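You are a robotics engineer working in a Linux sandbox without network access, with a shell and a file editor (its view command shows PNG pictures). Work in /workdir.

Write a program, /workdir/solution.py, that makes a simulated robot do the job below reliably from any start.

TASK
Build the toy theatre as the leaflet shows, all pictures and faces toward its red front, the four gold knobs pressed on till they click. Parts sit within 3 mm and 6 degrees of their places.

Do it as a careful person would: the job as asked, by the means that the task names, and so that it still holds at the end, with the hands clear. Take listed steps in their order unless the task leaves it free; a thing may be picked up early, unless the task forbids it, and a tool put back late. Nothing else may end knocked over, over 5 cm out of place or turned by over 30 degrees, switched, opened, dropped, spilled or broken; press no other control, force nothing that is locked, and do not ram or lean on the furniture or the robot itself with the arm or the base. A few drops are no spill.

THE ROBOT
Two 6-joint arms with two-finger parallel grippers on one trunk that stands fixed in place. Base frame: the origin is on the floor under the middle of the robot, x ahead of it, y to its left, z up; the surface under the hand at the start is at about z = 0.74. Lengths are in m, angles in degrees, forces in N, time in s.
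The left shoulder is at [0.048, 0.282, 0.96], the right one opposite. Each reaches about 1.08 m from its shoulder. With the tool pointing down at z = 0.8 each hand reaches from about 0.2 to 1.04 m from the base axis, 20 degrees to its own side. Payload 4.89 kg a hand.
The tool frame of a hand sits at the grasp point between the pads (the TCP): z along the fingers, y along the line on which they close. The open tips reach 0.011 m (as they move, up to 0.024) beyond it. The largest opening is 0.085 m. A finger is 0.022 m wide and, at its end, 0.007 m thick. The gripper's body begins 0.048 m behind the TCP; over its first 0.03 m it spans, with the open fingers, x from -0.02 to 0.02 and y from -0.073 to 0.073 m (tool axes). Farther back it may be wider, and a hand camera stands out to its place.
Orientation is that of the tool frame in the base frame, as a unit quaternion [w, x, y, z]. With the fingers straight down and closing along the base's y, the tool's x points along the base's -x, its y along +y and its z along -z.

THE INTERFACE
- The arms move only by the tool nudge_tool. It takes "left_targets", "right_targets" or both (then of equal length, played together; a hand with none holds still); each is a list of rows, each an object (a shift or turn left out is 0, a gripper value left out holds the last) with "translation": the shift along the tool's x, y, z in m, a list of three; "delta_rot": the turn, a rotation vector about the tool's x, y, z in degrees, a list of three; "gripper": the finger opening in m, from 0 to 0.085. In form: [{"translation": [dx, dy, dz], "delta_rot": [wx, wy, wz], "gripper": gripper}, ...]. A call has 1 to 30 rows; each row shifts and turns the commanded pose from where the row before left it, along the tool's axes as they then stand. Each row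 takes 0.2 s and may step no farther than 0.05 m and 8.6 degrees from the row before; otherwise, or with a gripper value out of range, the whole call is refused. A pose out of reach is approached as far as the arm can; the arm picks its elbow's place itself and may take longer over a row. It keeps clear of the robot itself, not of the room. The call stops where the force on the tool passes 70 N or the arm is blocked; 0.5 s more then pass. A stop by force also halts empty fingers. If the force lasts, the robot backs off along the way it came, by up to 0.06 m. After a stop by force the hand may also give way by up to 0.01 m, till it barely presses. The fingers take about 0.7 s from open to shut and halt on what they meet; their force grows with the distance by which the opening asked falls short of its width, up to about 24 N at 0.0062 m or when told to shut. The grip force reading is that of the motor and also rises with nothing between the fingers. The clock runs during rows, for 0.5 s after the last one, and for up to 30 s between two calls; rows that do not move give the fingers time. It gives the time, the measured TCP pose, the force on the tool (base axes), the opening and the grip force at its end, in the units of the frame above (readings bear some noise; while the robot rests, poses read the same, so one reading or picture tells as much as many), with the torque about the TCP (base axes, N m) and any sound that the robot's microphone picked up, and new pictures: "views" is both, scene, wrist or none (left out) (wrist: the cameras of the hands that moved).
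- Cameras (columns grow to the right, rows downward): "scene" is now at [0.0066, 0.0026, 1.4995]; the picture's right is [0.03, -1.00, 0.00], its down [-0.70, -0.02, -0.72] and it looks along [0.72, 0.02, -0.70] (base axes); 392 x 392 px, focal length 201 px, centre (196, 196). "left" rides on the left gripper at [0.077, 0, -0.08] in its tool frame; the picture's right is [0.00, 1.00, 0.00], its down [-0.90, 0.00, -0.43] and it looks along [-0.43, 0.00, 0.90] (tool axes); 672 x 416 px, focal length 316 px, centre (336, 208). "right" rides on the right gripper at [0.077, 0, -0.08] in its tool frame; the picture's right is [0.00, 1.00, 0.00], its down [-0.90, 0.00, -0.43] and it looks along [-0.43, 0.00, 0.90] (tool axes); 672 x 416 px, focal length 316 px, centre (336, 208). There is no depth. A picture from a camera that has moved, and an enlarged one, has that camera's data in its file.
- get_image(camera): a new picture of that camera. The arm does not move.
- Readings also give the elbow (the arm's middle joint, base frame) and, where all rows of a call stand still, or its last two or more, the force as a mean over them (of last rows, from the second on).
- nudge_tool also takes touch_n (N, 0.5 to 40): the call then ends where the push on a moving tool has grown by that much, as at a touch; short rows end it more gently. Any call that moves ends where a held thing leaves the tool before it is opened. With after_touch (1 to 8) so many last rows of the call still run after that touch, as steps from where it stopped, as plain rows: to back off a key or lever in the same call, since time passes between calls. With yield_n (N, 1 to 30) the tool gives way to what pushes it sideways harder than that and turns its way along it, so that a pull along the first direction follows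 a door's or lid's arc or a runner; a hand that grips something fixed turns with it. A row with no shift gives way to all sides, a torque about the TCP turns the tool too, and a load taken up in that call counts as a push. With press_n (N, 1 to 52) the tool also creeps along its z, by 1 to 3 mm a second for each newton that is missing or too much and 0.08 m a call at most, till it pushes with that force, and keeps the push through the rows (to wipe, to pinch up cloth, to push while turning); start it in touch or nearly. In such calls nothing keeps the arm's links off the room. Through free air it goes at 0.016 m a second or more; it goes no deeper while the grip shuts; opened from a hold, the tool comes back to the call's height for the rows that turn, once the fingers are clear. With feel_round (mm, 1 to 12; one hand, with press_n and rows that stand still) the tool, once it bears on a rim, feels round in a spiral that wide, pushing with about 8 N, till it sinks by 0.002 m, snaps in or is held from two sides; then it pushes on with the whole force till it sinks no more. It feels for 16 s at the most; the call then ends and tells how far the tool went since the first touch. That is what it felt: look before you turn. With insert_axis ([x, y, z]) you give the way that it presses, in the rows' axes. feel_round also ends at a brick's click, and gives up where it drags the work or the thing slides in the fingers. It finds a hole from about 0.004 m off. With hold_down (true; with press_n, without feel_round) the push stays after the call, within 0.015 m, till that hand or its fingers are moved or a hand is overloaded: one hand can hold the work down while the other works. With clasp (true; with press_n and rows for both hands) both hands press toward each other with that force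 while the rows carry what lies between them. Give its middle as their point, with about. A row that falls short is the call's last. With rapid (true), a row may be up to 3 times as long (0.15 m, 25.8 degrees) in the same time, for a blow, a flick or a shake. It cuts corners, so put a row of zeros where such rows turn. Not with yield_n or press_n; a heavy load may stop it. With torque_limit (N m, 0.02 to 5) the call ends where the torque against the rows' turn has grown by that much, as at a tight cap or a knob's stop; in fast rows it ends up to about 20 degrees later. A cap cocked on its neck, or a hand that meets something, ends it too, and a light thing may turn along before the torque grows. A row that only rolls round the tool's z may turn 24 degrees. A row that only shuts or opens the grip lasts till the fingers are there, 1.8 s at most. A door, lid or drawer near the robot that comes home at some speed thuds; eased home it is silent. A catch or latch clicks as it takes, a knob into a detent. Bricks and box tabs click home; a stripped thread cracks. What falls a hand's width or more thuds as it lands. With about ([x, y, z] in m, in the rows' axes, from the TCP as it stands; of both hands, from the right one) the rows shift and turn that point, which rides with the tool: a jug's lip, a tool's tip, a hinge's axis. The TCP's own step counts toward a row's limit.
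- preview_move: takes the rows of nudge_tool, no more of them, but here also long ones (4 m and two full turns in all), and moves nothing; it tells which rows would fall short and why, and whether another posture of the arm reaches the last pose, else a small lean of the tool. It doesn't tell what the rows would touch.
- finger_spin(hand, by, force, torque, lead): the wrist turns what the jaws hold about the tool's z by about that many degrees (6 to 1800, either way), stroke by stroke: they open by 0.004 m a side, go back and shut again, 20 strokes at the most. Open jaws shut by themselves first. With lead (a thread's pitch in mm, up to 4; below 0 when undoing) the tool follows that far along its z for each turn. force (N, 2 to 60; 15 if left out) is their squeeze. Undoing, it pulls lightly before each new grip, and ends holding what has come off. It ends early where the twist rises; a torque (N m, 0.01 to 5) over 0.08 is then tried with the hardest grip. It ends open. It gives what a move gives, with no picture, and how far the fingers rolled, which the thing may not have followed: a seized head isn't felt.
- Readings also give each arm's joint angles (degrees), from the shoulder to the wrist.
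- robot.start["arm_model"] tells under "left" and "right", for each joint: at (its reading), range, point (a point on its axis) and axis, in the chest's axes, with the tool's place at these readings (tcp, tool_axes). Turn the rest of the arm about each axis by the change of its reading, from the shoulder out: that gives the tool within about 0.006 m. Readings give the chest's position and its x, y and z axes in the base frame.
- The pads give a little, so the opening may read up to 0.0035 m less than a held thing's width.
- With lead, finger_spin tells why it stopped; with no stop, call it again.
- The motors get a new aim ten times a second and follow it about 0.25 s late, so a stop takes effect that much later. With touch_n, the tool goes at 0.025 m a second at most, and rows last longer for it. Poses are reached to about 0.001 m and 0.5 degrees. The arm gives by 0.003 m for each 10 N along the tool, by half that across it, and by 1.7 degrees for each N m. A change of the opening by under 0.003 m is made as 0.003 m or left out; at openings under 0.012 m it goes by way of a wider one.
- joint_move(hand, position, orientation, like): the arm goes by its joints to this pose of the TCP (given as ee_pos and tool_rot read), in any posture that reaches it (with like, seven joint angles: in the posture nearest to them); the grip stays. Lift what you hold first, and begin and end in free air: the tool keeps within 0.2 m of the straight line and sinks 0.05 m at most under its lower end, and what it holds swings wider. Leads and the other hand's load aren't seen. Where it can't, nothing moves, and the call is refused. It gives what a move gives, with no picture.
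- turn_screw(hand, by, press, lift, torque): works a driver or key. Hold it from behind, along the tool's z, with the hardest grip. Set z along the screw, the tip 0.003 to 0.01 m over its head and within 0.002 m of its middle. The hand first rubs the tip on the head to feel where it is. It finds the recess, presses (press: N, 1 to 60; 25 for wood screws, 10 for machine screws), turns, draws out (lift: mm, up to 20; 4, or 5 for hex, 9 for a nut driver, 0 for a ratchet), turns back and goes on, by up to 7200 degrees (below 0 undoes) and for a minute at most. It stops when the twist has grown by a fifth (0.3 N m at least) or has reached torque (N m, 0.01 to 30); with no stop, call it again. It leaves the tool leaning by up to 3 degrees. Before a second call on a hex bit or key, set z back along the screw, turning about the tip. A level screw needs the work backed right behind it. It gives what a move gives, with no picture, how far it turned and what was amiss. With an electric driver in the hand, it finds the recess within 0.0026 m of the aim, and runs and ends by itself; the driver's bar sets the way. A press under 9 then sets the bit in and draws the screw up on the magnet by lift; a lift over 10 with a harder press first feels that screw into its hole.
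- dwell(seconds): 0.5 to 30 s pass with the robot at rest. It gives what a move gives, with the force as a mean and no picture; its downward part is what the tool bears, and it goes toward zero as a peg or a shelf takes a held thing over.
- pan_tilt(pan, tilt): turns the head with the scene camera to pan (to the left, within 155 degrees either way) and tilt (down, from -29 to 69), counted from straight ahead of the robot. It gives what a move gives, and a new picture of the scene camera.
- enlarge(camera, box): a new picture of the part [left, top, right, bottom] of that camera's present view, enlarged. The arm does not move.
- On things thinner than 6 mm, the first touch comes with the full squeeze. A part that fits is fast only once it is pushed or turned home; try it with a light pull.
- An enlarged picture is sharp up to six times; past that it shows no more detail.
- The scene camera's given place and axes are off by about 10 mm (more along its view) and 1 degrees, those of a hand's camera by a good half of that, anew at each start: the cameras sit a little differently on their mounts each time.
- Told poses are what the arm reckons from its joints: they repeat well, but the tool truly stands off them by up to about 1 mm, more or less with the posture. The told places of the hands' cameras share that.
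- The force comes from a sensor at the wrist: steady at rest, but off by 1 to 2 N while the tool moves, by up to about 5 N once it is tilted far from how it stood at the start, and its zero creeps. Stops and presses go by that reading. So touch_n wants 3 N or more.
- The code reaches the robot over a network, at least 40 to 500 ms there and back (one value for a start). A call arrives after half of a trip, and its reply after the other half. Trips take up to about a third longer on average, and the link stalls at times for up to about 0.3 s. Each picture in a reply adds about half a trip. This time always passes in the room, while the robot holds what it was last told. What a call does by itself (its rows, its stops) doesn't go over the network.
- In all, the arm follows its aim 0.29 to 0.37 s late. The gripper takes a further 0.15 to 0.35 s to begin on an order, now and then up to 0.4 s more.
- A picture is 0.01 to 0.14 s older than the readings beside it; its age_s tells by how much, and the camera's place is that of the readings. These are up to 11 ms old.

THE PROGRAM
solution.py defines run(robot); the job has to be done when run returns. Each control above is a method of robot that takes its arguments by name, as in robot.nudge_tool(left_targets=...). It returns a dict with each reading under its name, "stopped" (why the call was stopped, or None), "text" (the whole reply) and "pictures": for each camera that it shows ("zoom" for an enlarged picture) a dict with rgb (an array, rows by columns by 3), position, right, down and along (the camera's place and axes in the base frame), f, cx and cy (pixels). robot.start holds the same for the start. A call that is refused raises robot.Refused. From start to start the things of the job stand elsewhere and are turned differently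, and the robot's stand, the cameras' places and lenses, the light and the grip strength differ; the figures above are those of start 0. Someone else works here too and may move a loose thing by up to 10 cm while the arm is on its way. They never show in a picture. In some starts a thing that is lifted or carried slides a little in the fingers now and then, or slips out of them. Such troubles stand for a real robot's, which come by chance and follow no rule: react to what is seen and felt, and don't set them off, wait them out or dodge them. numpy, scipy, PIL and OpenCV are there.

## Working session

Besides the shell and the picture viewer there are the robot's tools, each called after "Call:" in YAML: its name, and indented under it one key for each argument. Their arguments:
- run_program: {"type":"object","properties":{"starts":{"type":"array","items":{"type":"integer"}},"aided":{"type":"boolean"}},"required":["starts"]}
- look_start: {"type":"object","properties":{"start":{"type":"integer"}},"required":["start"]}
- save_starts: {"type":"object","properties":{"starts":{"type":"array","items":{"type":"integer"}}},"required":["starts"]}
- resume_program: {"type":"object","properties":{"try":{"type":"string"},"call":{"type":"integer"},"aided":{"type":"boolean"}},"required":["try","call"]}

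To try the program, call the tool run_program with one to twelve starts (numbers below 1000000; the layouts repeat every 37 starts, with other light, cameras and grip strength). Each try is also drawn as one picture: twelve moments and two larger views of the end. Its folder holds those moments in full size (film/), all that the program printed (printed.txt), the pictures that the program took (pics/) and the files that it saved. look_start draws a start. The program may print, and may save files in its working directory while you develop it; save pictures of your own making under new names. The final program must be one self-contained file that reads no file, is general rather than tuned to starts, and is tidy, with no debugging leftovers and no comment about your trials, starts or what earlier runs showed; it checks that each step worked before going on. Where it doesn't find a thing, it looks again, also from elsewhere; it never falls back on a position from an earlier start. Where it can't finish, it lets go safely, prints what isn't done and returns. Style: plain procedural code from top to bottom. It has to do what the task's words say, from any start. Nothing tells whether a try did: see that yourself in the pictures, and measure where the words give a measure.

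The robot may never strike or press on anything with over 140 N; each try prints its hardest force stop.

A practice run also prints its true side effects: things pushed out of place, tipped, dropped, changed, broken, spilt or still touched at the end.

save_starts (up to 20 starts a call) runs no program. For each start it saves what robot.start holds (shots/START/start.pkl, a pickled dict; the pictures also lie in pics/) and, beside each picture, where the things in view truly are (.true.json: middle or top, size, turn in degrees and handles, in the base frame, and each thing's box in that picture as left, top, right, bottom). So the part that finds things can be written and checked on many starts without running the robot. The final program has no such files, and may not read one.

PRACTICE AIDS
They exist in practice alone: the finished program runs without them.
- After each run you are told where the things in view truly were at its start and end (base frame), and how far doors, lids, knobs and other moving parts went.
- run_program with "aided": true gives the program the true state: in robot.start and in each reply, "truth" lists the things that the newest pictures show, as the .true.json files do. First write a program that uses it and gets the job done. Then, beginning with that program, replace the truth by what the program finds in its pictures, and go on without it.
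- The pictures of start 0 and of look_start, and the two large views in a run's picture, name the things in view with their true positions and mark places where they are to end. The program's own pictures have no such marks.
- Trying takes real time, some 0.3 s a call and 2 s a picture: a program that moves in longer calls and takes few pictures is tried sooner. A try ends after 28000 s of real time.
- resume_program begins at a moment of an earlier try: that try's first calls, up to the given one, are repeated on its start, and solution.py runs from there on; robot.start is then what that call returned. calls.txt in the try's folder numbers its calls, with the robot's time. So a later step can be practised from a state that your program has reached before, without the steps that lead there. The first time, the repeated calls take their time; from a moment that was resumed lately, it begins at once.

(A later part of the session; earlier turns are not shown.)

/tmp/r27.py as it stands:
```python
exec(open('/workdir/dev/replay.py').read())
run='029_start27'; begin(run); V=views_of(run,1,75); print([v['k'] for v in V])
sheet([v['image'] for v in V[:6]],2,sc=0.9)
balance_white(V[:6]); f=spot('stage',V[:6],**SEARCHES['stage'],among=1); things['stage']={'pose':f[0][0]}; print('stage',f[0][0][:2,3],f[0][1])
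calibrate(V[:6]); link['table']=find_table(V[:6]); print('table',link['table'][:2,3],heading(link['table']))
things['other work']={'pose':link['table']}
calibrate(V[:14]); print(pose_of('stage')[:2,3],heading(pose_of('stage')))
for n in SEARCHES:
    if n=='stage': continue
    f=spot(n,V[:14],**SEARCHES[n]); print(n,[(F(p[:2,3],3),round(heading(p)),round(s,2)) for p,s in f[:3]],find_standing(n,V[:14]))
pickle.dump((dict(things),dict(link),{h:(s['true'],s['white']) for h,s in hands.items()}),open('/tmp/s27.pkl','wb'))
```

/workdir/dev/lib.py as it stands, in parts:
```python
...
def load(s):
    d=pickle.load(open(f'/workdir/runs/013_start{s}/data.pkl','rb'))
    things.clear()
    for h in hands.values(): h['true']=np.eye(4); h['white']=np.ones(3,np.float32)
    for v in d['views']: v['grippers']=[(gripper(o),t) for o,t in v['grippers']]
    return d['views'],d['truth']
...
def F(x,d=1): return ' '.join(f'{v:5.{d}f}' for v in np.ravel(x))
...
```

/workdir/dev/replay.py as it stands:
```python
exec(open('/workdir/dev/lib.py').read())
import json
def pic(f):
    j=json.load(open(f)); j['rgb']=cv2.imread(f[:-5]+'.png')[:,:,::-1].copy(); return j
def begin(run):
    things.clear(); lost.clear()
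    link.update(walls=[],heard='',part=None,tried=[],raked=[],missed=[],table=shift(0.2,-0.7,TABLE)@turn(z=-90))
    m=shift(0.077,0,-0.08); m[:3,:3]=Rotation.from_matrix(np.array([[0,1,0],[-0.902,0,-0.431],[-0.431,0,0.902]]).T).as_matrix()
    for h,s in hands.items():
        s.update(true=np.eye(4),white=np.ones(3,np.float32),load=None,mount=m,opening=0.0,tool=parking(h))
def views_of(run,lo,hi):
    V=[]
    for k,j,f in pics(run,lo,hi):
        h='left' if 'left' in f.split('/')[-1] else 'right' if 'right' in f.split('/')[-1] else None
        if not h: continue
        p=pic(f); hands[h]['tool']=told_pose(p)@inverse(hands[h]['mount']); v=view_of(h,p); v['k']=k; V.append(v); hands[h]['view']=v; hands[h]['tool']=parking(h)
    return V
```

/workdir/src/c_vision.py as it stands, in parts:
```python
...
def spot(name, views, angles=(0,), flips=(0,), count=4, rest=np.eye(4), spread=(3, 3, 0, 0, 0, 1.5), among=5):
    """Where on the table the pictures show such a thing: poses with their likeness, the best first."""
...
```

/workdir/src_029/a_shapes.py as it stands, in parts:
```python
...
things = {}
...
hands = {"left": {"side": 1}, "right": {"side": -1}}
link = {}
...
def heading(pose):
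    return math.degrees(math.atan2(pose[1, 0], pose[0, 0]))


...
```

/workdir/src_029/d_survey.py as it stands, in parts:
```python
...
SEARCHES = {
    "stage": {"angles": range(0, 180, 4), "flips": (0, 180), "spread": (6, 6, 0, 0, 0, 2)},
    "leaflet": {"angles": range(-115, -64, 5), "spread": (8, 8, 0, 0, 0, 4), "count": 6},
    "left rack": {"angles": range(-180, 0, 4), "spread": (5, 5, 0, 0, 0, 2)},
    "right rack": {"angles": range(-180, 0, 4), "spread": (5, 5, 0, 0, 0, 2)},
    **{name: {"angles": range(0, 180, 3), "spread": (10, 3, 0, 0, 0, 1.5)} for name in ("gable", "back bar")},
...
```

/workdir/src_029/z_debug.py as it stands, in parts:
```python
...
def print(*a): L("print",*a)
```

View /workdir/pics/m.png

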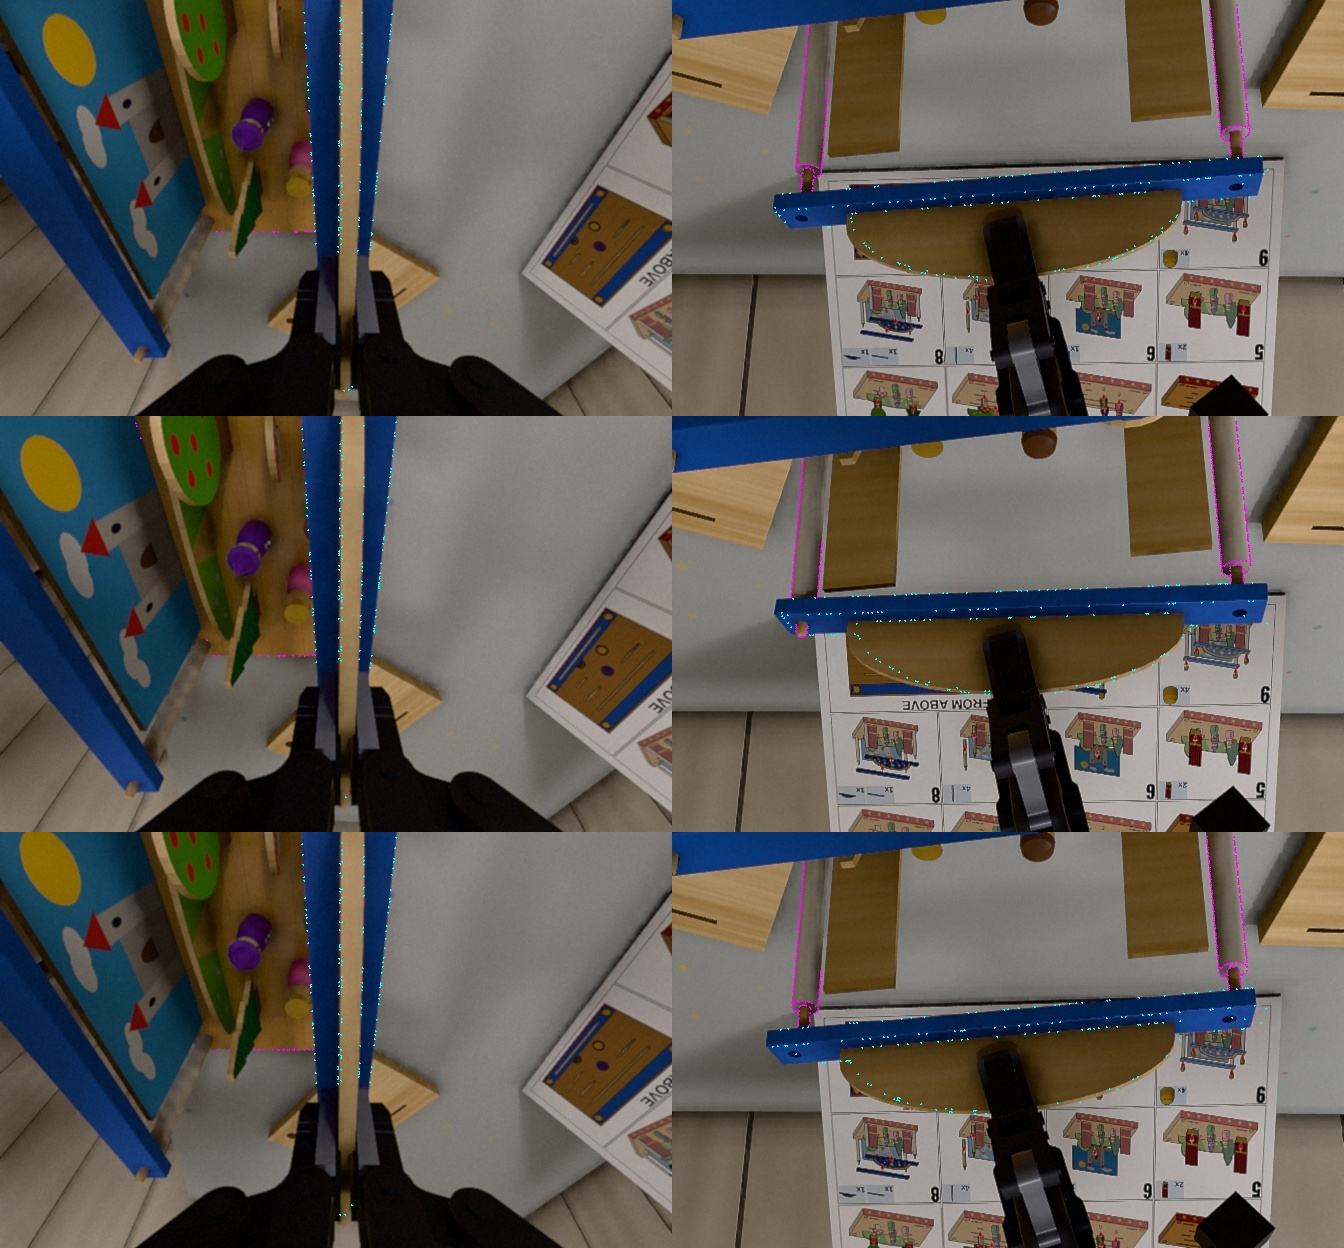

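```bash
cd /workdir; sed -i 's/opening=0.0,tool=parking(h))/opening=0.0); s["tool"]=parking(h)/' dev/replay.py; time python3 /tmp/r27.py
```

```text
[11, 14, 17, 21, 24, 27, 36, 39, 43, 46, 52, 56, 59, 63, 71, 75]
stage [0.8  0.03] 0.982053699258063
table [ 0.635 -0.578] -90.0
[0.805 0.022] 83.59223951071215
leaflet [('1.019 0.084', -97, np.float64(0.6))] False
left rack [('0.876 0.324', -88, np.float64(0.87)), ('0.955 -0.302', -179, np.float64(0.25)), ('1.097 -0.050', -93, np.float64(0.11))] True
right rack [('0.955 -0.284', -92, np.float64(0.86)), ('1.126 -0.037', -18, np.float64(0.39)), ('1.160 0.030', -88, np.float64(0.37))] True
gable [('1.023 -0.029', 83, np.float64(0.93)), ('0.700 -0.352', 96, np.float64(0.69)), ('0.713 -0.473', 96, np.float64(0.36))] True
back bar [('0.700 -0.351', 97, np.float64(0.97)), ('0.713 -0.459', 97, np.float64(0.54)), ('0.689 -0.253', 96, np.float64(0.5))] True
green doll [('0.780 -0.338', 0, np.float64(0.97)), ('1.129 0.133', 0, np.float64(0.36)), ('0.776 -0.325', 0, np.float64(0.36))] True
wizard [('1.090 -0.189', 0, np.float64(0.94)), ('1.079 -0.183', 0, np.float64(0.36)), ('1.120 -0.197', 0, np.float64(0.26))] True
queen [('0.849 -0.154', 0, np.float64(0.94))] True
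knob 1 [('0.716 0.219', 0, np.float64(1.0)), ('0.670 0.239', 0, np.float64(1.0)), ('0.692 0.303', 0, np.float64(1.0))] True
knob 2 [('0.670 0.239', 0, np.float64(1.0)), ('0.692 0.303', 0, np.float64(1.0)), ('0.676 0.365', 0, np.float64(0.99))] True
knob 3 [('0.692 0.303', 0, np.float64(1.0)), ('0.676 0.365', 0, np.float64(0.99)), ('1.115 0.102', 0, np.float64(0.53))] True
knob 4 [('0.676 0.365', 0, np.float64(0.99)), ('1.116 0.101', 0, np.float64(0.57)), ('1.115 0.267', 0, np.float64(0.47))] True
real	0m26.102s
user	0m25.566s
sys	0m0.278s
```

View /workdir/pics/m.png

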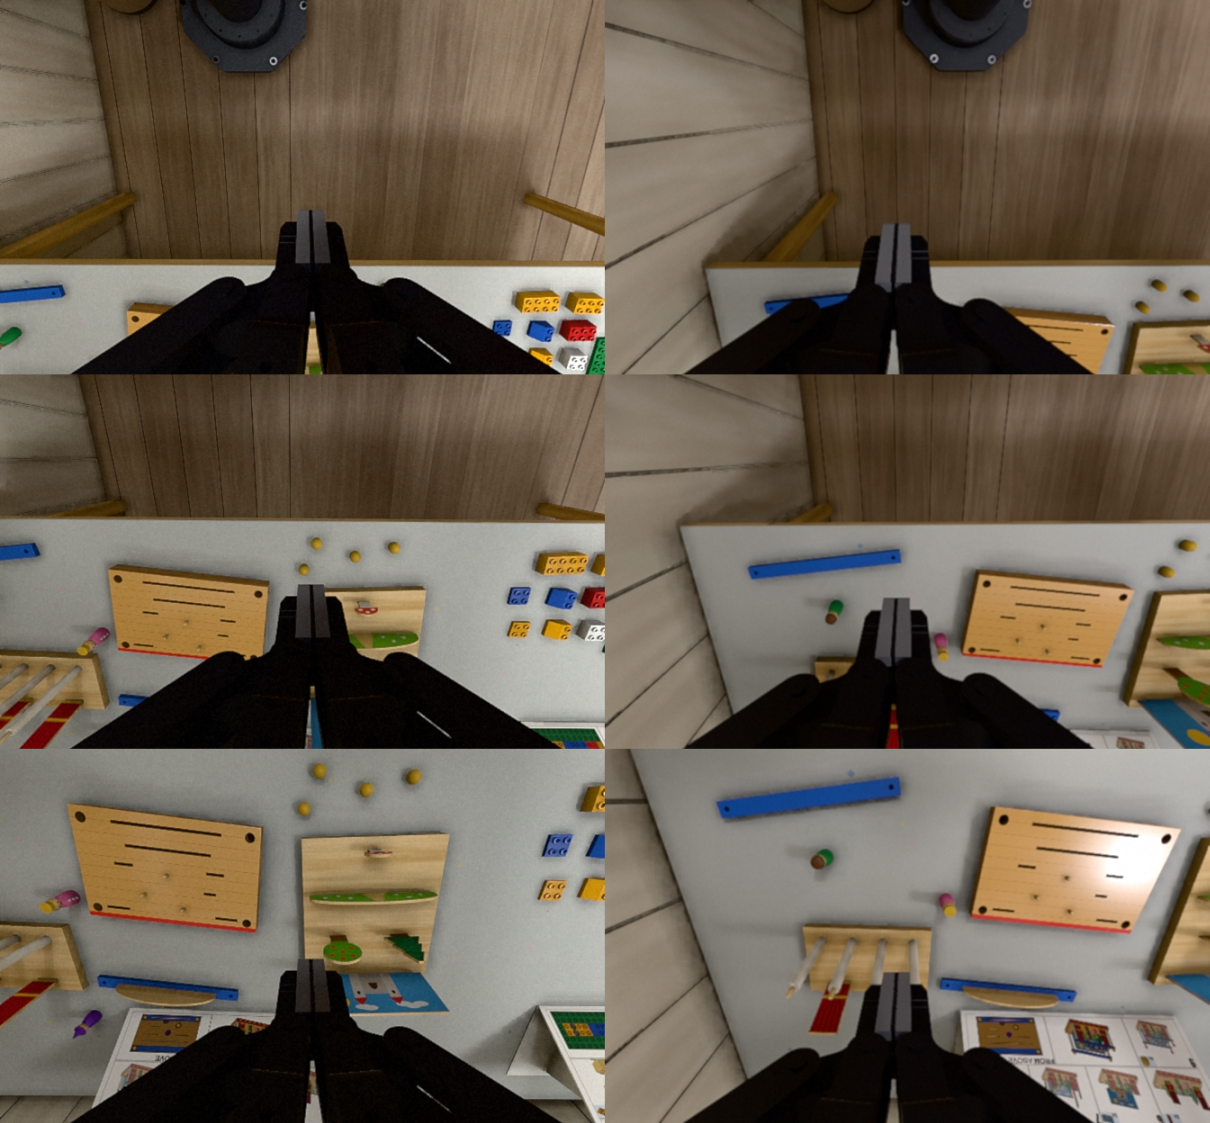

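```bash
cd /workdir; cat > /tmp/r27b.py <<'E'
exec(open('/workdir/dev/replay.py').read())
run='029_start27'; begin(run); T,Lk,H=pickle.load(open('/tmp/s27.pkl','rb'))
for h in hands: hands[h]['true'],hands[h]['white']=H[h]
V=views_of(run,1,65); things.update(T); link.update(Lk)
for kw in ({},{'count':12},{'count':12,'spread':(12,12,0,0,0,4)}):
  for vs in (V[:6],V):
    f=spot('leaflet',vs,**{**SEARCHES['leaflet'],**kw}); print(kw,len(vs),[(F(p[:2,3],3),round(heading(p)),round(float(s),2)) for p,s in f[:3]])
for n in list(things):
    if n not in('stage','other work'): del things[n]
for kw in ({'count':12},{'count':20}):
  for vs in (V[:6],V):
    f=spot('leaflet',vs,**{**SEARCHES['leaflet'],**kw}); print('bare',kw,len(vs),[(F(p[:2,3],3),round(heading(p)),round(float(s),2)) for p,s in f[:3]])
E
python3 /tmp/r27b.py; for s in 20 25; do echo == $s; grep -n -i "left the\|thud\|stop" runs/029_start$s/calls.txt | cut -c1-200 | tail -8; done; awk 'NF>4' runs/029_start20/calls.txt | head -5
```

```text
{} 6 [('1.252 0.460', -106, 0.46)]
{} 14 [('1.235 0.451', -105, 0.53)]
{'count': 12} 6 [('1.190 0.006', -92, 0.6), ('1.257 0.475', -108, 0.56)]
{'count': 12} 14 [('1.238 0.449', -106, 0.51), ('1.210 0.034', -91, 0.51), ('1.206 0.173', -87, 0.47)]
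{'count': 12, 'spread': (12, 12, 0, 0, 0, 4)} 6 [('1.214 -0.003', -95, 0.66), ('1.266 0.475', -108, 0.55)]
{'count': 12, 'spread': (12, 12, 0, 0, 0, 4)} 14 [('1.224 0.032', -93, 0.52), ('1.250 0.441', -111, 0.51), ('1.211 0.185', -89, 0.49)]
bare {'count': 12} 6 [('1.016 0.105', -95, 0.6), ('0.885 -0.203', -92, 0.55), ('1.233 0.455', -104, 0.43)]
bare {'count': 12} 14 [('1.020 0.074', -99, 0.56), ('0.886 -0.196', -92, 0.53), ('1.209 0.034', -90, 0.51)]
bare {'count': 20} 6 [('1.253 0.214', -109, 0.62), ('1.013 0.098', -94, 0.61), ('1.202 0.009', -98, 0.6)]
bare {'count': 20} 14 [('1.023 0.087', -98, 0.6), ('1.248 0.445', -111, 0.53), ('1.207 0.032', -89, 0.5)]
== 20
== 25
```

View /workdir/runs/029_start25/film.png

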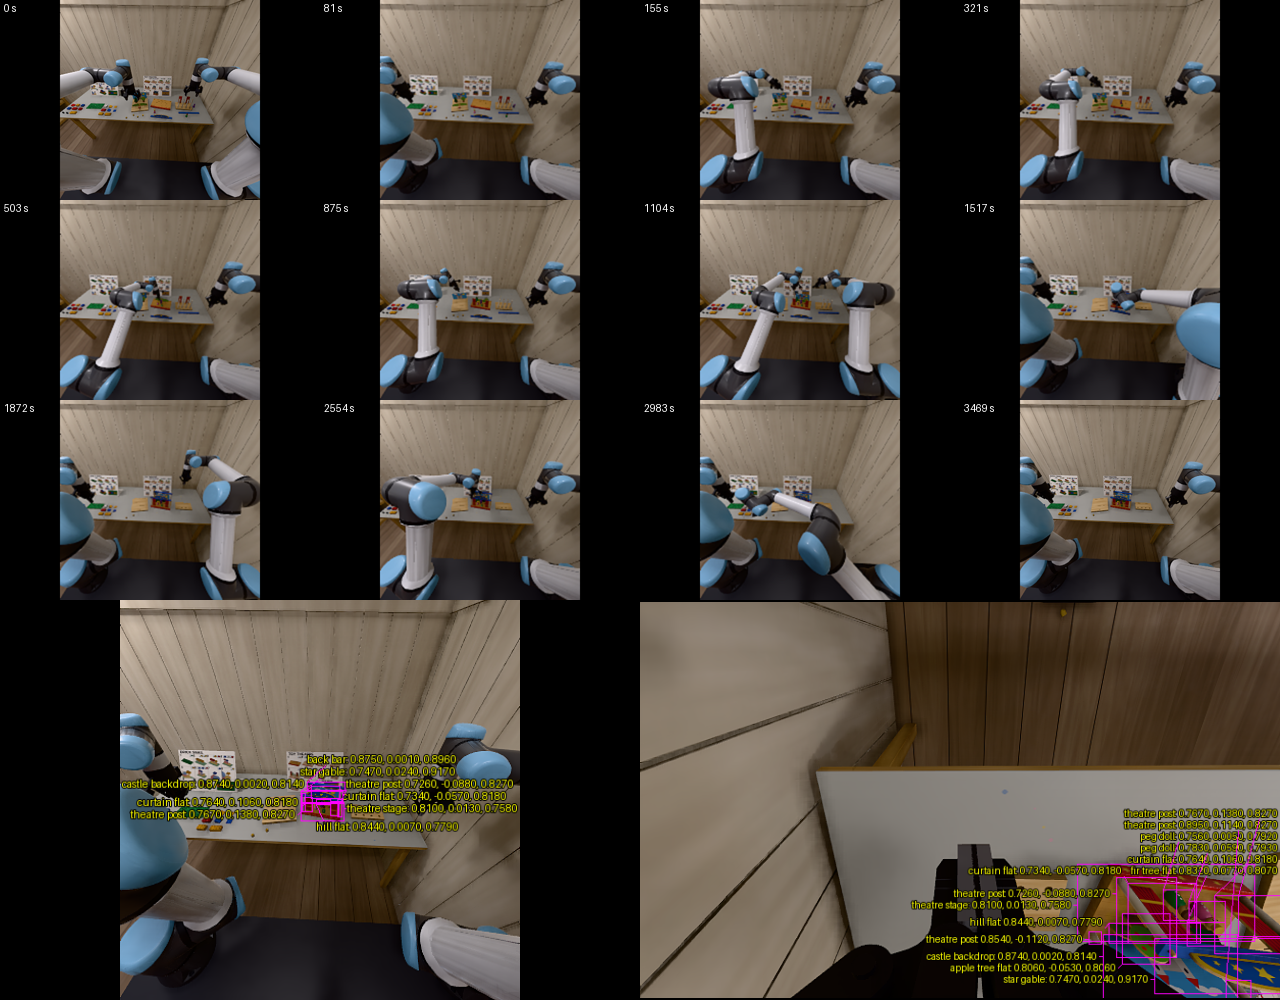

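```bash
cd /workdir; wc -l src/*; cat src/d_survey.py
```

```text
   272 src/a_shapes.py
   420 src/b_arm.py
   427 src/c_vision.py
   131 src/d_survey.py
   174 src/e_plan.py
   439 src/f_skills.py
   176 src/g_room.py
   264 src/h_search.py
   338 src/i_rescue.py
   140 src/y_main.py
   115 src/z_debug.py
  2896 total
# ---------------------------------------------------------------- looking over the table

SEARCHES = {
    "stage": {"angles": range(0, 180, 4), "flips": (0, 180), "spread": (6, 6, 0, 0, 0, 2)},
    "leaflet": {"angles": range(-115, -64, 5), "spread": (8, 8, 0, 0, 0, 4), "count": 6},
    "left rack": {"angles": range(-180, 0, 4), "spread": (5, 5, 0, 0, 0, 2)},
    "right rack": {"angles": range(-180, 0, 4), "spread": (5, 5, 0, 0, 0, 2)},
    **{name: {"angles": range(0, 180, 3), "spread": (10, 3, 0, 0, 0, 1.5)} for name in ("gable", "back bar")},
    **{name: {"spread": (4, 4, 0, 0, 0, 0)} for name in PEGS},
    **{name: {"spread": (3, 3, 0, 0, 0, 0), "count": 8} for name in KNOBS},
}


def wake(robot):
    link.update(robot=robot, walls=[], heard="", part=None, tried=[], raked=[], missed=[],
                table=shift(0.2, -0.7, TABLE) @ turn(z=-90))
    note(robot.start)
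    for hand, state in hands.items():
        state.update(true=np.eye(4), white=np.ones(3, np.float32), load=None)
        state["mount"] = inverse(state["tool"]) @ told_pose(robot.start["pictures"][hand])
        state["view"] = view_of(hand, robot.start["pictures"][hand])


def overview(wander=0.0):
    """Pictures of the whole table from above; the free hands pass high over it side by side."""
    views = []
    for hand in hands:
        park(hand)
        fingers(hand, 0)
    for x, lean in ((0.42, 10), (0.60, 5), (0.78, 0)):
        for hand in free_hands():
            aside = wander * chance.uniform(-1, 1, 3)
            travel(hand, shift(x + aside[0], 0.22 * hands[hand]["side"] + aside[1], 1.10) @ turn(y=lean)
                   @ turn(z=600 * aside[2]) @ DOWN)
            views.append(photo(hand))
    for hand in hands:
        park(hand)
    return views


def balance_white(views):
    for hand, state in hands.items():
        pixels = np.array([v["image"][::4, ::4] for v in views if v["hand"] == hand], np.float32).reshape(-1, 3)
        grey = pixels[(pixels.min(1) > 50) & (pixels.min(1) > 0.78 * pixels.max(1))]
        state["white"] = 1 / np.median(grey / grey.mean(1, keepdims=True), 0)


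def find_standing(name, views):
    """Enters a thing that stands on the table, if the pictures show it well enough."""
    found = spot(name, views, **SEARCHES[name])
    if not found or found[0][1] < 0.62:
        return False
    if name in things:
        relocate(name, found[0][0])
    else:
        things[name] = {"pose": found[0][0]}
        for part, (x, y) in IN_RACK.get(name, {}).items():
            things[part] = {"pose": pose_of(name) @ mm(x, y, 6), "on": name}
    return True


def shown_colours(views, points, normal, bodies):
    """The colour labels at those of the points that the pictures show, weighted by how squarely they do."""
    votes = np.zeros(DARK + 1)
    for view in views:
        eye, pixels = view["camera"][:3, 3], project(view, points)
        rays = (points - eye) / length(points - eye)[:, None]
        shown = in_frame(view, pixels) & (cast(eye, rays, bodies + view["grippers"])[0] > length(points - eye) - 0.001)
        np.add.at(votes, lookup(develop(view)["labels"], pixels), shown * np.maximum(-rays @ normal - 0.1, 0))
    return votes


def sort_bars(views):
    """Of the loose bars, the gable is the one whose arch shows bare wood."""
    loose = [name for name in ("gable", "back bar") if name in things and not things[name].get("seat")]
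    rim = np.array([(x, 0, z) for x, z in arc(88, 42, 10, 35, 145, 24)]) / 1000
    woods = [shown_colours(views, carry(pose_of(name), rim), pose_of(name)[:3, 2], []) for name in loose]
    woods = [votes[WOOD] / (votes[WOOD] + votes[BLUE] + 1) for votes in woods]
    if len(loose) == 2 and woods[1] > woods[0]:
        things["gable"], things["back bar"] = things["back bar"], things["gable"]


def find_stars():
    """Looks at the gable from its sides until it is clear which is the blue one, its front."""
    sides, views = [pose_of("gable"), pose_of("gable") @ turn(z=180)], []
    face = np.array([(x, -2, z) for x in range(-60, 61, 6) for z in range(16, 38, 4)]) / 1000
    nearest_first = sorted(hands, key=lambda hand: length(shoulder(hand) - middle_of("gable")))
    for slant, hand, bearing in itertools.product((40, 25), nearest_first, (60, -60, 120, -120, 90, -90)):
        if go(hand, view_from(middle_of("gable"), 0.33, heading(sides[0]) + bearing, slant)):
            views.append(photo(hand))
            bodies = [(shape_of(name), pose_of(name)) for name in things]
            votes = [shown_colours(views, carry(side, face), -side[:3, 1], bodies) for side in sides]
            blue = [vote[BLUE] - vote[WOOD] for vote in votes]
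            if abs(blue[0] - blue[1]) > 18:
                things["gable"]["pose"] = sides[np.argmax(blue)]
                return
    raise RuntimeError("the gable's stars were not found")


def survey():
    """Finds the table and all things on it, and calibrates both cameras on the way."""
    things.clear()
    views = overview()
    balance_white(views)
    for attempt in range(3):
        found = spot("stage", views, **SEARCHES["stage"], among=1)
        if found and found[0][1] > 0.55:
            break
        views += overview(0.04)
    else:
        raise RuntimeError("the stage was not found")
    things["stage"] = {"pose": found[0][0]}
    calibrate(views)
    link["table"] = find_table(views)
    things["other work"] = {"pose": link["table"]}
    link["walls"] = [inverse(link["table"])[axis] * -1 + [0, 0, 0, far] for axis, far in ((0, 0.02), (1, 0.72))]
    if not find_standing("leaflet", views):
        things["leaflet"] = {"pose": shift(pose_of("stage")[0, 3] + 0.1, pose_of("stage")[1, 3], TABLE) @ turn(z=-90)}
    for hand, state in hands.items():
        for bearing, slant in ((-30, 35), (60, 15), (-30, 5), (-120, 15)):
            if go(hand, drawn_in(hand, view_from(middle_of("stage"), 0.33, bearing * state["side"], slant))):
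                views.append(photo(hand))
        park(hand)
    calibrate(views)
    find_standing("leaflet", views)
    for attempt in range(3):
        if any(name not in things for name in SEARCHES):
            newest = overview(0.04) if attempt else views
            for name in [name for name in SEARCHES if name not in things]:
                find_standing(name, newest)
    sort_bars(views)
```

```bash
cd /workdir; cat src/y_main.py; cat src/h_search.py
```

```text
# ---------------------------------------------------------------- the job

def fetch(label):
    """Takes up the part for a seat; one that stands badly is first set in a better place."""
    fallen = [name for name in free_parts(label) if things[name].get("fallen")]
    if fallen:
        return take_up(fallen[0], label)
    if label == "gable":
        find_stars()
    plan = plan_seat(label)
    name, goals = plan["name"], alike(SEATS[label]["kind"], seat_pose(label))
    if on_the_table(name) and (plan["worth"] < 0.25 or plan["width"] != GRIPS[kind_of(name)][0]["width"]):
        spots = [place for place in free_spots(name, theatre_site())
                 if imagine(name, place, lambda name: plan_carry(name, goals))["worth"] > plan["worth"] + 0.25]
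        if set_aside(name, spots):
            plan = plan_seat(label)
    return pick_up(plan) if "hand" in plan else take_up(name, label)


def work_on(label):
    """Brings a part into its seat and finishes it there."""
    for _ in range(12):
        hand, name = holder(), sitter(label)
        if name and things[name]["done"]:
            return
        if name:
            link["part"] = name
            (turn_to_front if name in PEGS else press_knob)(name)
            things[name]["done"] = True
        elif not hand:
            fetch(label)
        elif hands[hand]["plan"].get("mishaps", 0) > 1:
            put_back(hand)
        elif not hands[hand]["plan"]["firm"]:
            hand_over(hand, label)
        else:
            name = hands[hand]["load"]
            insert(hand, label)
            let_go(hand)
            check_seated(hand, name, label)
            if leans_far(name):
                straighten(name, label)
    raise RuntimeError(f"the {label} gets no nearer to its seat")


def clear_hands():
    """After a mishap: finds out what the hands still hold, and draws them up and away."""
    for hand, state in hands.items():
        send(hand, [{}] * 3)
        if state["load"] and state["opening"] > 0.0012:
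            state["plan"]["mishaps"] = state["plan"].get("mishaps", 0) + 1
        else:
            state["load"] = None
        if lowest(state["tool"], state["opening"], load_of(hand)) < TABLE + 0.22:
            if not state["load"]:
                fingers(hand, min(state["opening"] + 0.008, 0.085))
            rise(hand, 0.06)
    if link["part"] in PARTS and link["part"] in things and not holder():
        lose(link["part"])


def still_there(name, views):
    """A thing that the pictures hardly show is taken to be where it was."""
    views = best_views(name, views, pose_of(name), 5)
    hidden = sum(template(view, name, pose_of(name), 20)["size"] for view in views) < 60
    return hidden or refit(name, views, 0.5 if things[name].get("on") else 0.6)


def wanted():
    """The parts that are worth a search, once both hands are free for it."""
    return [name for name in PARTS if name not in things and link["missed"].count(name) < 3 and not holder()]


def look_again():
    """Looks over the table; what is not where it was is searched for."""
    views = overview()
    for name in BASES:
        if name not in things or not still_there(name, views):
            find_standing(name, views)
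    for name in PARTS:
        if name in things and not (holder() and name == link["part"]) and not still_there(name, views):
            lose(name)
    for name in wanted():
        look_for(name, views)


def works(step, *arguments):
    """Runs a step and tells whether it went through without a mishap."""
    try:
        step(*arguments)
    except Exception as mishap:
        print("Mishap:", mishap)
        return False
    return True


def persist(step, *arguments):
    """Runs a step; after a mishap it looks over the table again and has another go. Tells whether it worked."""
    for attempt in range(7):
        if attempt and not works(clear_hands):
            continue
        if (attempt or wanted()) and not works(look_again):
            continue
        link["part"] = hands[holder()]["load"] if holder() else None
        if works(step, *arguments):
            return True
    return False


def unfinished():
    return [label for label in SEATS if not (sitter(label) and things[sitter(label)]["done"])]


def build():
    """Works through the leaflet. It goes on past a part that sits but could not be finished, and stops at a gap."""
    persist(make_room)
    passed_over = []
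    for _ in range(2 * len(SEATS)):
        label = next((label for label in unfinished() if label not in passed_over), None)
        if label and not persist(work_on, label):
            passed_over.append(label)
            if not sitter(label) or not works(clear_hands):
                return


def withdraw():
    if holder():
        put_back(holder())
    for hand in hands:
        park(hand)


def run(robot):
    wake(robot)
    if works(survey) or works(survey):
        build()
    not_done = unfinished()
    if not works(withdraw) and works(clear_hands):
        works(withdraw)
    print("Not done: " + ", ".join(not_done) if not_done else "The theatre is built.")
# ---------------------------------------------------------------- finding a part that fell, however it lies

VOXEL = 0.004
BEARINGS = np.array([(turn(z=a) @ turn(y=-up))[:3, 0] for up, angles in
                     ((0, np.arange(8) * 22.5), (45, np.arange(8) * 45), (90, [0])) for a in angles])
BASES = ("stage", *IN_RACK)
LEVELS = TABLE + np.array([0, RACK_TOP, STAGE_TOP]) / 1000


def novelty(view, colours):
    """Per pixel, at half size: unforeseen edges by their bearing in space, colour that speaks for or against
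    the part, how much each of the two counts, and the distance of what is known to be there."""
    pixels = np.stack(np.meshgrid(*[np.arange(0.0, n, 2) for n in view["image"].shape[1::-1]]), -1)
    eye, rays, size = view["camera"][:3, 3], rays_through(view, pixels.reshape(-1, 2)), pixels.shape[:2]
    depth, colour, normal, owner = cast(eye, rays, bodies_but(view, None))
    plain = np.isin(owner, [k for k, name in enumerate(things) if name in BASES]) & (colour == WOOD)
    plain = (plain | (owner < 0) & on_table(eye[:2] + rays[:, :2] * depth[:, None])).reshape(size)
    faces = (owner * 10 + colour + normal @ [1.1, 1.7, 2.3]).reshape(size).astype(np.float32)
    plain &= cv2.morphologyEx(faces, cv2.MORPH_GRADIENT, np.ones((3, 3))) < 0.01
    plain = cv2.erode(plain.astype(np.uint8), np.ones((2, 2)))
    labels, edges = develop(view)["labels"][::2, ::2], cv2.dilate(view["edges"].astype(np.float32), np.ones((3, 3)))
    across = np.cross(rays[:, None], BEARINGS @ link["table"][:3, :3].T) @ view["camera"][:3, :3]
    direction = (np.arctan2(across[..., 1], across[..., 0]) * DIRECTIONS / np.pi).round().astype(int) % DIRECTIONS
    edges = np.take_along_axis(edges[::2, ::2], direction.reshape(*size, -1), 2)
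    speaks = np.where(np.isin(labels, colours), plain * (labels != colour.reshape(size)), -1.0)
    known = np.where(owner < len(things), depth, 0).reshape(size)
    layers = np.dstack([edges * plain[..., None], speaks * (labels != DARK), plain, labels != DARK])
    return layers.astype(np.float16), known


def evidence(name, views):
    """For each cell of the space over the table: how well all pictures agree on edges and on the part's colours."""
    colours = [c for piece in shape_of(name)["solids"] for c in piece["colours"] if c != DARK]
    frame, pictures = link["table"] @ shift(-1.24, -0.04, -0.006), [(view, *novelty(view, colours)) for view in views]
    field = np.zeros((len(BEARINGS) + 1, 320, 195, 44), np.int8)
    for first in range(0, field.shape[1], 8):
        slab = field[:, first:first + 8]
        cells = carry(frame, (np.indices(slab.shape[1:]).reshape(3, -1).T + (first, 0, 0)) * VOXEL)
        sums = np.zeros((len(cells), len(BEARINGS) + 3), np.float32)
        for view, layers, known in pictures:
            pixels = project(view, cells)
            shown = np.flatnonzero(in_frame(view, pixels))
            shown = shown[length(cells[shown] - view["camera"][:3, 3]) < lookup(known, pixels[shown] / 2)]
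            sums[shown] += lookup(layers, pixels[shown] / 2)
        edges, speaks, plain, looks = np.split(sums.T, [-3, -2, -1])
        shares = np.concatenate([edges / (plain + 1), np.where(looks > 0, speaks / (looks + 1), -1)])
        slab[:] = 100 * shares.reshape(slab.shape)
    return field, frame


def wire_of(form):
    """Points along a shape's outer edges, with their directions and the normals of the faces beside them."""
    pieces = [piece for piece in form["solids"] if np.ptp(piece["corners"], axis=0).min() > 0.001]
    rows = []
    for piece in pieces:
        for a, b, f, g in piece["edges"]:
            start, way = piece["corners"][a], piece["corners"][b] - piece["corners"][a]
            for share in np.arange(chance.uniform(0, 0.002), length(way), 0.002) / length(way):
                if all((p["planes"] @ [*start + share * way, 1]).max() > 0.0002 for p in pieces if p is not piece):
                    rows.append([start + share * way, way / length(way), *piece["planes"][[f, g], :3]])
    return chance.permutation(np.array(rows))


def hunches(name, views, count):
    """Poses in all orientations at which the part fits the evidence best."""
    form, (field, frame) = shape_of(name), evidence(name, views)
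    core = form["solids"][0]["middle"]
    wire, body = wire_of(form), chance.permutation(form["cloud"])[:20] * 0.9 - core * 0.9
    wide = np.stack([ndimage.maximum_filter(layer, 3) for layer in field])
    stir = ndimage.gaussian_filter(np.maximum(field[:-1].max(0) - 30, 0).astype(np.float32), form["radius"] / VOXEL / 3)
    ranked = np.append(np.flatnonzero(field[-1] > -35), 0)
    promise = field[-1].flat[ranked] / 100 + stir.flat[ranked] / (stir.max() + 1e-6)
    ranked = ranked[np.argsort(-promise * chance.uniform(0.6, 1, len(promise)))]
    tries = [(rotation, ranked[:5000]) for rotation in
             Rotation.random(600 if kind_of(name) in ROUND else 2500, random_state=chance).as_matrix()]
    for rest, level in itertools.product((np.eye(4), turn(x=90)), LEVELS):
        floor = round((level - frame[2, 3] - carry(rest, form["corners"] - core)[:, 2].min()) / VOXEL)
        places = np.append(ranked[ranked % field.shape[3] == floor][:8000], ranked[0])
        tries += [((turn(z=angle) @ rest)[:3, :3], places) for angle in range(0, 360, 6)]
    found = []
    for rotation, places in tries:
        rim = wire[np.not_equal(*(wire[:, 2:] @ rotation[2] > 0.1).T)][:40]
        points = np.concatenate([rim[:, 0] - core, body]) @ rotation.T / VOXEL
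        layer = np.append(np.abs(rim[:, 1] @ rotation.T @ BEARINGS.T).argmax(1), [len(BEARINGS)] * len(body))
        steps = np.column_stack([layer, points.round()]).astype(int) @ wide.strides
        sums = wide.take(steps[:, None] + places, mode="clip").sum(0, dtype=np.int32)
        size = np.linalg.det(np.cov(points[:, :2].T) + 0.15 * np.cov(points[:, 2]) * np.eye(2)) ** 0.25
        found.append(((sums.max() / len(layer) - 30) * size, size, rotation, points, layer, places[sums.argmax()]))
    poses = []
    for _, size, rotation, points, layer, place in sorted(found, key=lambda f: -f[0])[:300]:
        best = shift(*np.unravel_index(place, field.shape[1:]))
        for spread in (1, 0.6, 0.35, 0.2):
            twists = chance.normal(size=(150, 6)) * np.repeat([1200, 9], 3) * spread * (np.arange(150) > 0)[:, None]
            near = best @ twisted(twists)
            cells = (points @ near[:, :3, :3].transpose(0, 2, 1) + near[:, None, :3, 3]).round().astype(int)
            scores = field.take(layer * field.strides[0] + cells @ field.strides[1:], mode="clip").mean(1)
            best = near[scores.argmax()]
        best[:3] = np.column_stack([best[:3, :3] @ rotation, best[:3, 3] * VOXEL])
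        poses.append(((scores.max() - 20) * size, frame @ best @ shift(*-core)))
    chosen = []
    for _, pose in sorted(poses, key=lambda p: -p[0]):
        crowd = [kept for kept in chosen if length(carry(pose, core) - carry(kept, core)) < 0.04]
        if len(chosen) < count and len(crowd) < 5 and all(apart(name, pose, kept) > 0.006 for kept in crowd):
            chosen.append(pose)
    return chosen


def apart(name, pose, rival):
    """How far, on average, the part's surface at one pose is from that at another."""
    return cKDTree(cloud_of(name, rival)).query(cloud_of(name, pose)[::7])[0].mean()


def flips(name):
    """Turns about the part's middle that leave its outline much the same."""
    core = shift(*shape_of(name)["solids"][0]["middle"])
    turns = [turn(x=x) @ turn(z=z) for x in (0, 180) for z in ((0,) if kind_of(name) in ROUND else (0, 180))]
    return [core @ rotation @ inverse(core) for rotation in turns]


def sockets(name):
    """The places that are free for a part, in its rack or in the theatre: what it is on there, its seat, its pose."""
    kind = kind_of(name)
    places = [(rack, None, pose_of(rack) @ mm(*slot, 6)) for rack in IN_RACK if rack in things
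              for part, slot in IN_RACK[rack].items() if kind_of(part) == kind]
    places += [("stage", label, seat_pose(label)) for label, place in SEATS.items()
               if place["kind"] == kind and all(supports(label))]
    return [place for place in places
            if all(n == name or length((pose_of(n) - place[2])[:3, 3]) > 0.005 for n in things)]


def socket_at(name, pose, most_up):
    return next((place for place in sockets(name) if tilt(pose) < 9 and length((pose - place[2])[:2, 3]) < 0.004
                 and -0.003 < (pose - place[2])[2, 3] < most_up), None)


def standing_out(name, views, pose):
    """How much better the pictures fit the part at this pose than a little beside it; about 1.2 if it is there."""
    sheets = [template(view, name, pose, 150) for view in views]
    beside = [shift(*0.007 * way / length(way)) @ pose for way in chance.normal(size=(40, 3))]
    scores = likeness(sheets, np.array([pose, *beside]))
    shown = sum(sheet["size"] for sheet in sheets) / (8000 * shape_of(name)["radius"])
    sunk = 0 if socket_at(name, pose, 0.02) else max(overlap(name, pose), TABLE - cloud_of(name, pose)[:, 2].min())
    taken = any(apart(name, pose, pose_of(n)) < 0.004 for n in things if n != name and kind_of(n) == kind_of(name))
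    return (2 * scores[0] - scores[1:].mean()) * min(1, shown) ** 0.5 - 30 * max(0, sunk - 0.002) - taken


def freedoms(name):
    """Shifts by 1 mm, and the turns about a part's middle that move its ends as far."""
    arms = shape_of(name)["corners"] - shape_of(name)["middle"]
    turns = [0.06 / length(np.cross(arms, axis)).max() for axis in np.eye(3)]
    return np.array([1, 1, 1, *turns[:2], turns[2] * (kind_of(name) not in ROUND)])


def fit_freely(name, views, pose, sizes=(3, 1.2)):
    """The likeliest pose near this one, in all six freedoms, and its worth."""
    views = best_views(name, views, pose, 6)
    for size in sizes:
        pose = seek(name, views, pose, freedoms(name) * size, shift(*shape_of(name)["middle"]))[0]
    return pose, standing_out(name, views, pose)


def search(name, views, guesses):
    """Where the pictures show the part, and how well."""
    fits = [fit_freely(name, views, pose) for pose in [*guesses, *hunches(name, views, 12)]]
    fits += [fit_freely(name, views, pose, (1, 0.5)) for *_, pose in sockets(name)]
    if name in SEARCHES:
        fits += [fit_freely(name, views, pose, (1.2,)) for pose, _ in spot(name, views, **SEARCHES[name])[:2]]
    for count, turns in ((4, flips(name)), (3, [np.eye(4)] * 2)):
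        fits = sorted(fits, key=lambda fit: -fit[1])[:count]
        fits += [fit_freely(name, views, pose @ flip) for pose, _ in fits for flip in turns]
    return max(fits, key=lambda fit: fit[1])


def close_views(points, weights, size):
    """Three pictures for each free hand, from close by and from different sides, of as many points as can be seen."""
    views = []
    for hand in free_hands():
        around, options = obstacles(hand), []
        for aim in chance.choice(points, 150, p=weights / weights.sum()):
            tool = drawn_in(hand, view_from(aim, 0.34, chance.uniform(-180, 180), chance.uniform(0, 45)))
            if (reaches(hand, tool) and abs(posture(hand, tool)[1]) < 200
                    and clearance(hand, tool, 0.04, around) > 0.025):
                options.append((tool, aim, shows(framing(hand, tool, aim, size), points)))
        for _ in range(3):
            options.sort(key=lambda option: -(weights @ option[2]) * min(
                [0.25, *[length((view["camera"] - option[0] @ hands[hand]["mount"])[:3, 3]) for view in views]]))
            aim = next((aim for tool, aim, _ in options[:8] if go(hand, tool)), None)
            if aim is not None:
                views.append(photo(hand, aim, size))
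                weights = weights * (1 - 0.6 * shows(views[-1], points))
        park(hand)
    return views


def hiding_places(name, views):
    """Places over the table, weighted by how near such a part was lost and how little the pictures show them."""
    lasts = [state["pose"][:2, 3] for n, state in lost.items() if kind_of(n) == kind_of(name)]
    places = PLAN[on_table(PLAN)]
    near = sum(np.exp(-length(places - last) / 0.08) for last in lasts or [middle_of("stage")[:2]])
    places = chance.choice(places, 500, p=near / near.sum())
    points = np.column_stack([places, TABLE + chance.choice((0.01, 0.033), 500)])
    above_all = cast(np.array([0.7, 0, 9.0]), (points - (0.7, 0, 9)) / length(points - (0.7, 0, 9))[:, None],
                     [(shape_of(n), pose_of(n)) for n in (*BASES, "leaflet") if n in things])[0]
    points = points[above_all > length(points - (0.7, 0, 9))]
    return points, np.prod([1 - 0.6 * shows(view, points) for view in views] + [np.ones(len(points))], 0)


def at_rest(name, views, pose):
    """The pose, squared up and set on what is just under it, if the pictures bear that out."""
    middle, views = carry(pose, shape_of(name)["middle"]), best_views(name, views, pose, 6)
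    axes = UP[None] if kind_of(name) in ROUND else np.eye(3)
    axis = pose[:3, :3] @ axes[np.abs(axes @ pose[2, :3]).argmax()]
    square = shift(*middle) @ turn(*np.degrees(np.cross(axis * np.sign(axis[2]), UP))) @ shift(*-middle) @ pose
    for option in (square, pose):
        drops = cloud_of(name, option)[:, 2].min() - LEVELS
        option = shift(z=-drops[np.abs(drops).argmin()]) @ option
        if length(cloud_of(name, option) - cloud_of(name, pose)).max() < 0.006:
            option = seek(name, views, option, (1, 1, 0, 0, 0, 0.5), inverse(option) @ shift(*middle))[0]
            if standing_out(name, views, option) > standing_out(name, views, pose) - 0.13:
                return option
    return pose


def enter(name, views, pose):
    """Enters a part that was found: in its rack, in its seat, standing, or fallen."""
    things[name] = {"pose": pose}
    adjust(views, [name], [unknown(freedoms(name) * 1.5, [name], pivot=shift(*shape_of(name)["middle"])),
                           *[unknown((0.5, 0.5, 0.5, 0.1, 0.1, 0.1), views=[view]) for view in views]], (4, 3))
    if name in EITHER_WAY and pose[2, 2] < 0:
        things[name]["pose"] = pose_of(name) @ flips(name)[2]
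    base, label, _ = socket_at(name, pose_of(name), 0.003) or (None, None, None)
    if label:
        measure(name, label, best_views(name, views, pose, 3), [IN_SEAT])
    if base and (not label or sits_right(name, label)):
        stayed = name in lost and lost[name]["seat"] == label and lost[name].get("done")
        return things[name].update(on=base, seat=label, done=stayed or name not in PEGS and kind_of(name) != "knob")
    pose = at_rest(name, views, pose_of(name))
    fallen = kind_of(name) not in STANDS or tilt(pose) > 1
    if fallen and kind_of(name) in ROUND:
        pose = pose @ turn(z=math.degrees(math.atan2(pose[2, 1], pose[2, 0])))
    things[name] = {"pose": pose, "fallen": fallen}


def lose(name):
    lost[name] = things.pop(name)
    lost[name].setdefault("seat", None)


def look_for(name, views):
    """Looks for a part in the pictures, then from close by where it seems to be or may be hidden, and enters it."""
    aims, poses = [], [lost[name]["pose"]] if name in lost else []
    for least in (1.0, 1.0, 1.0, 0.9, 0.8, 0.8, 0.75):
        pose, worth = search(name, views, poses) if views else (poses[0], 1.0)
        poses, middle = [pose], carry(pose, shape_of(name)["middle"])
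        checked = any(length(aim - middle) < 0.04 for aim in aims)
        if checked and worth > least:
            return enter(name, best_views(name, views, pose, 6), pose)
        if not checked and worth > least - 0.2:
            aims.append(middle)
            points = (chance.choice(cloud_of(name, pose), 80) + middle) / 2 + 0.002 * UP
            views = views[-18:] + close_views(points, np.ones(80), 0.16 + 2 * shape_of(name)["radius"])
        else:
            views = views[-18:] + close_views(*hiding_places(name, views), 1.0)
    return link["missed"].append(name)
```

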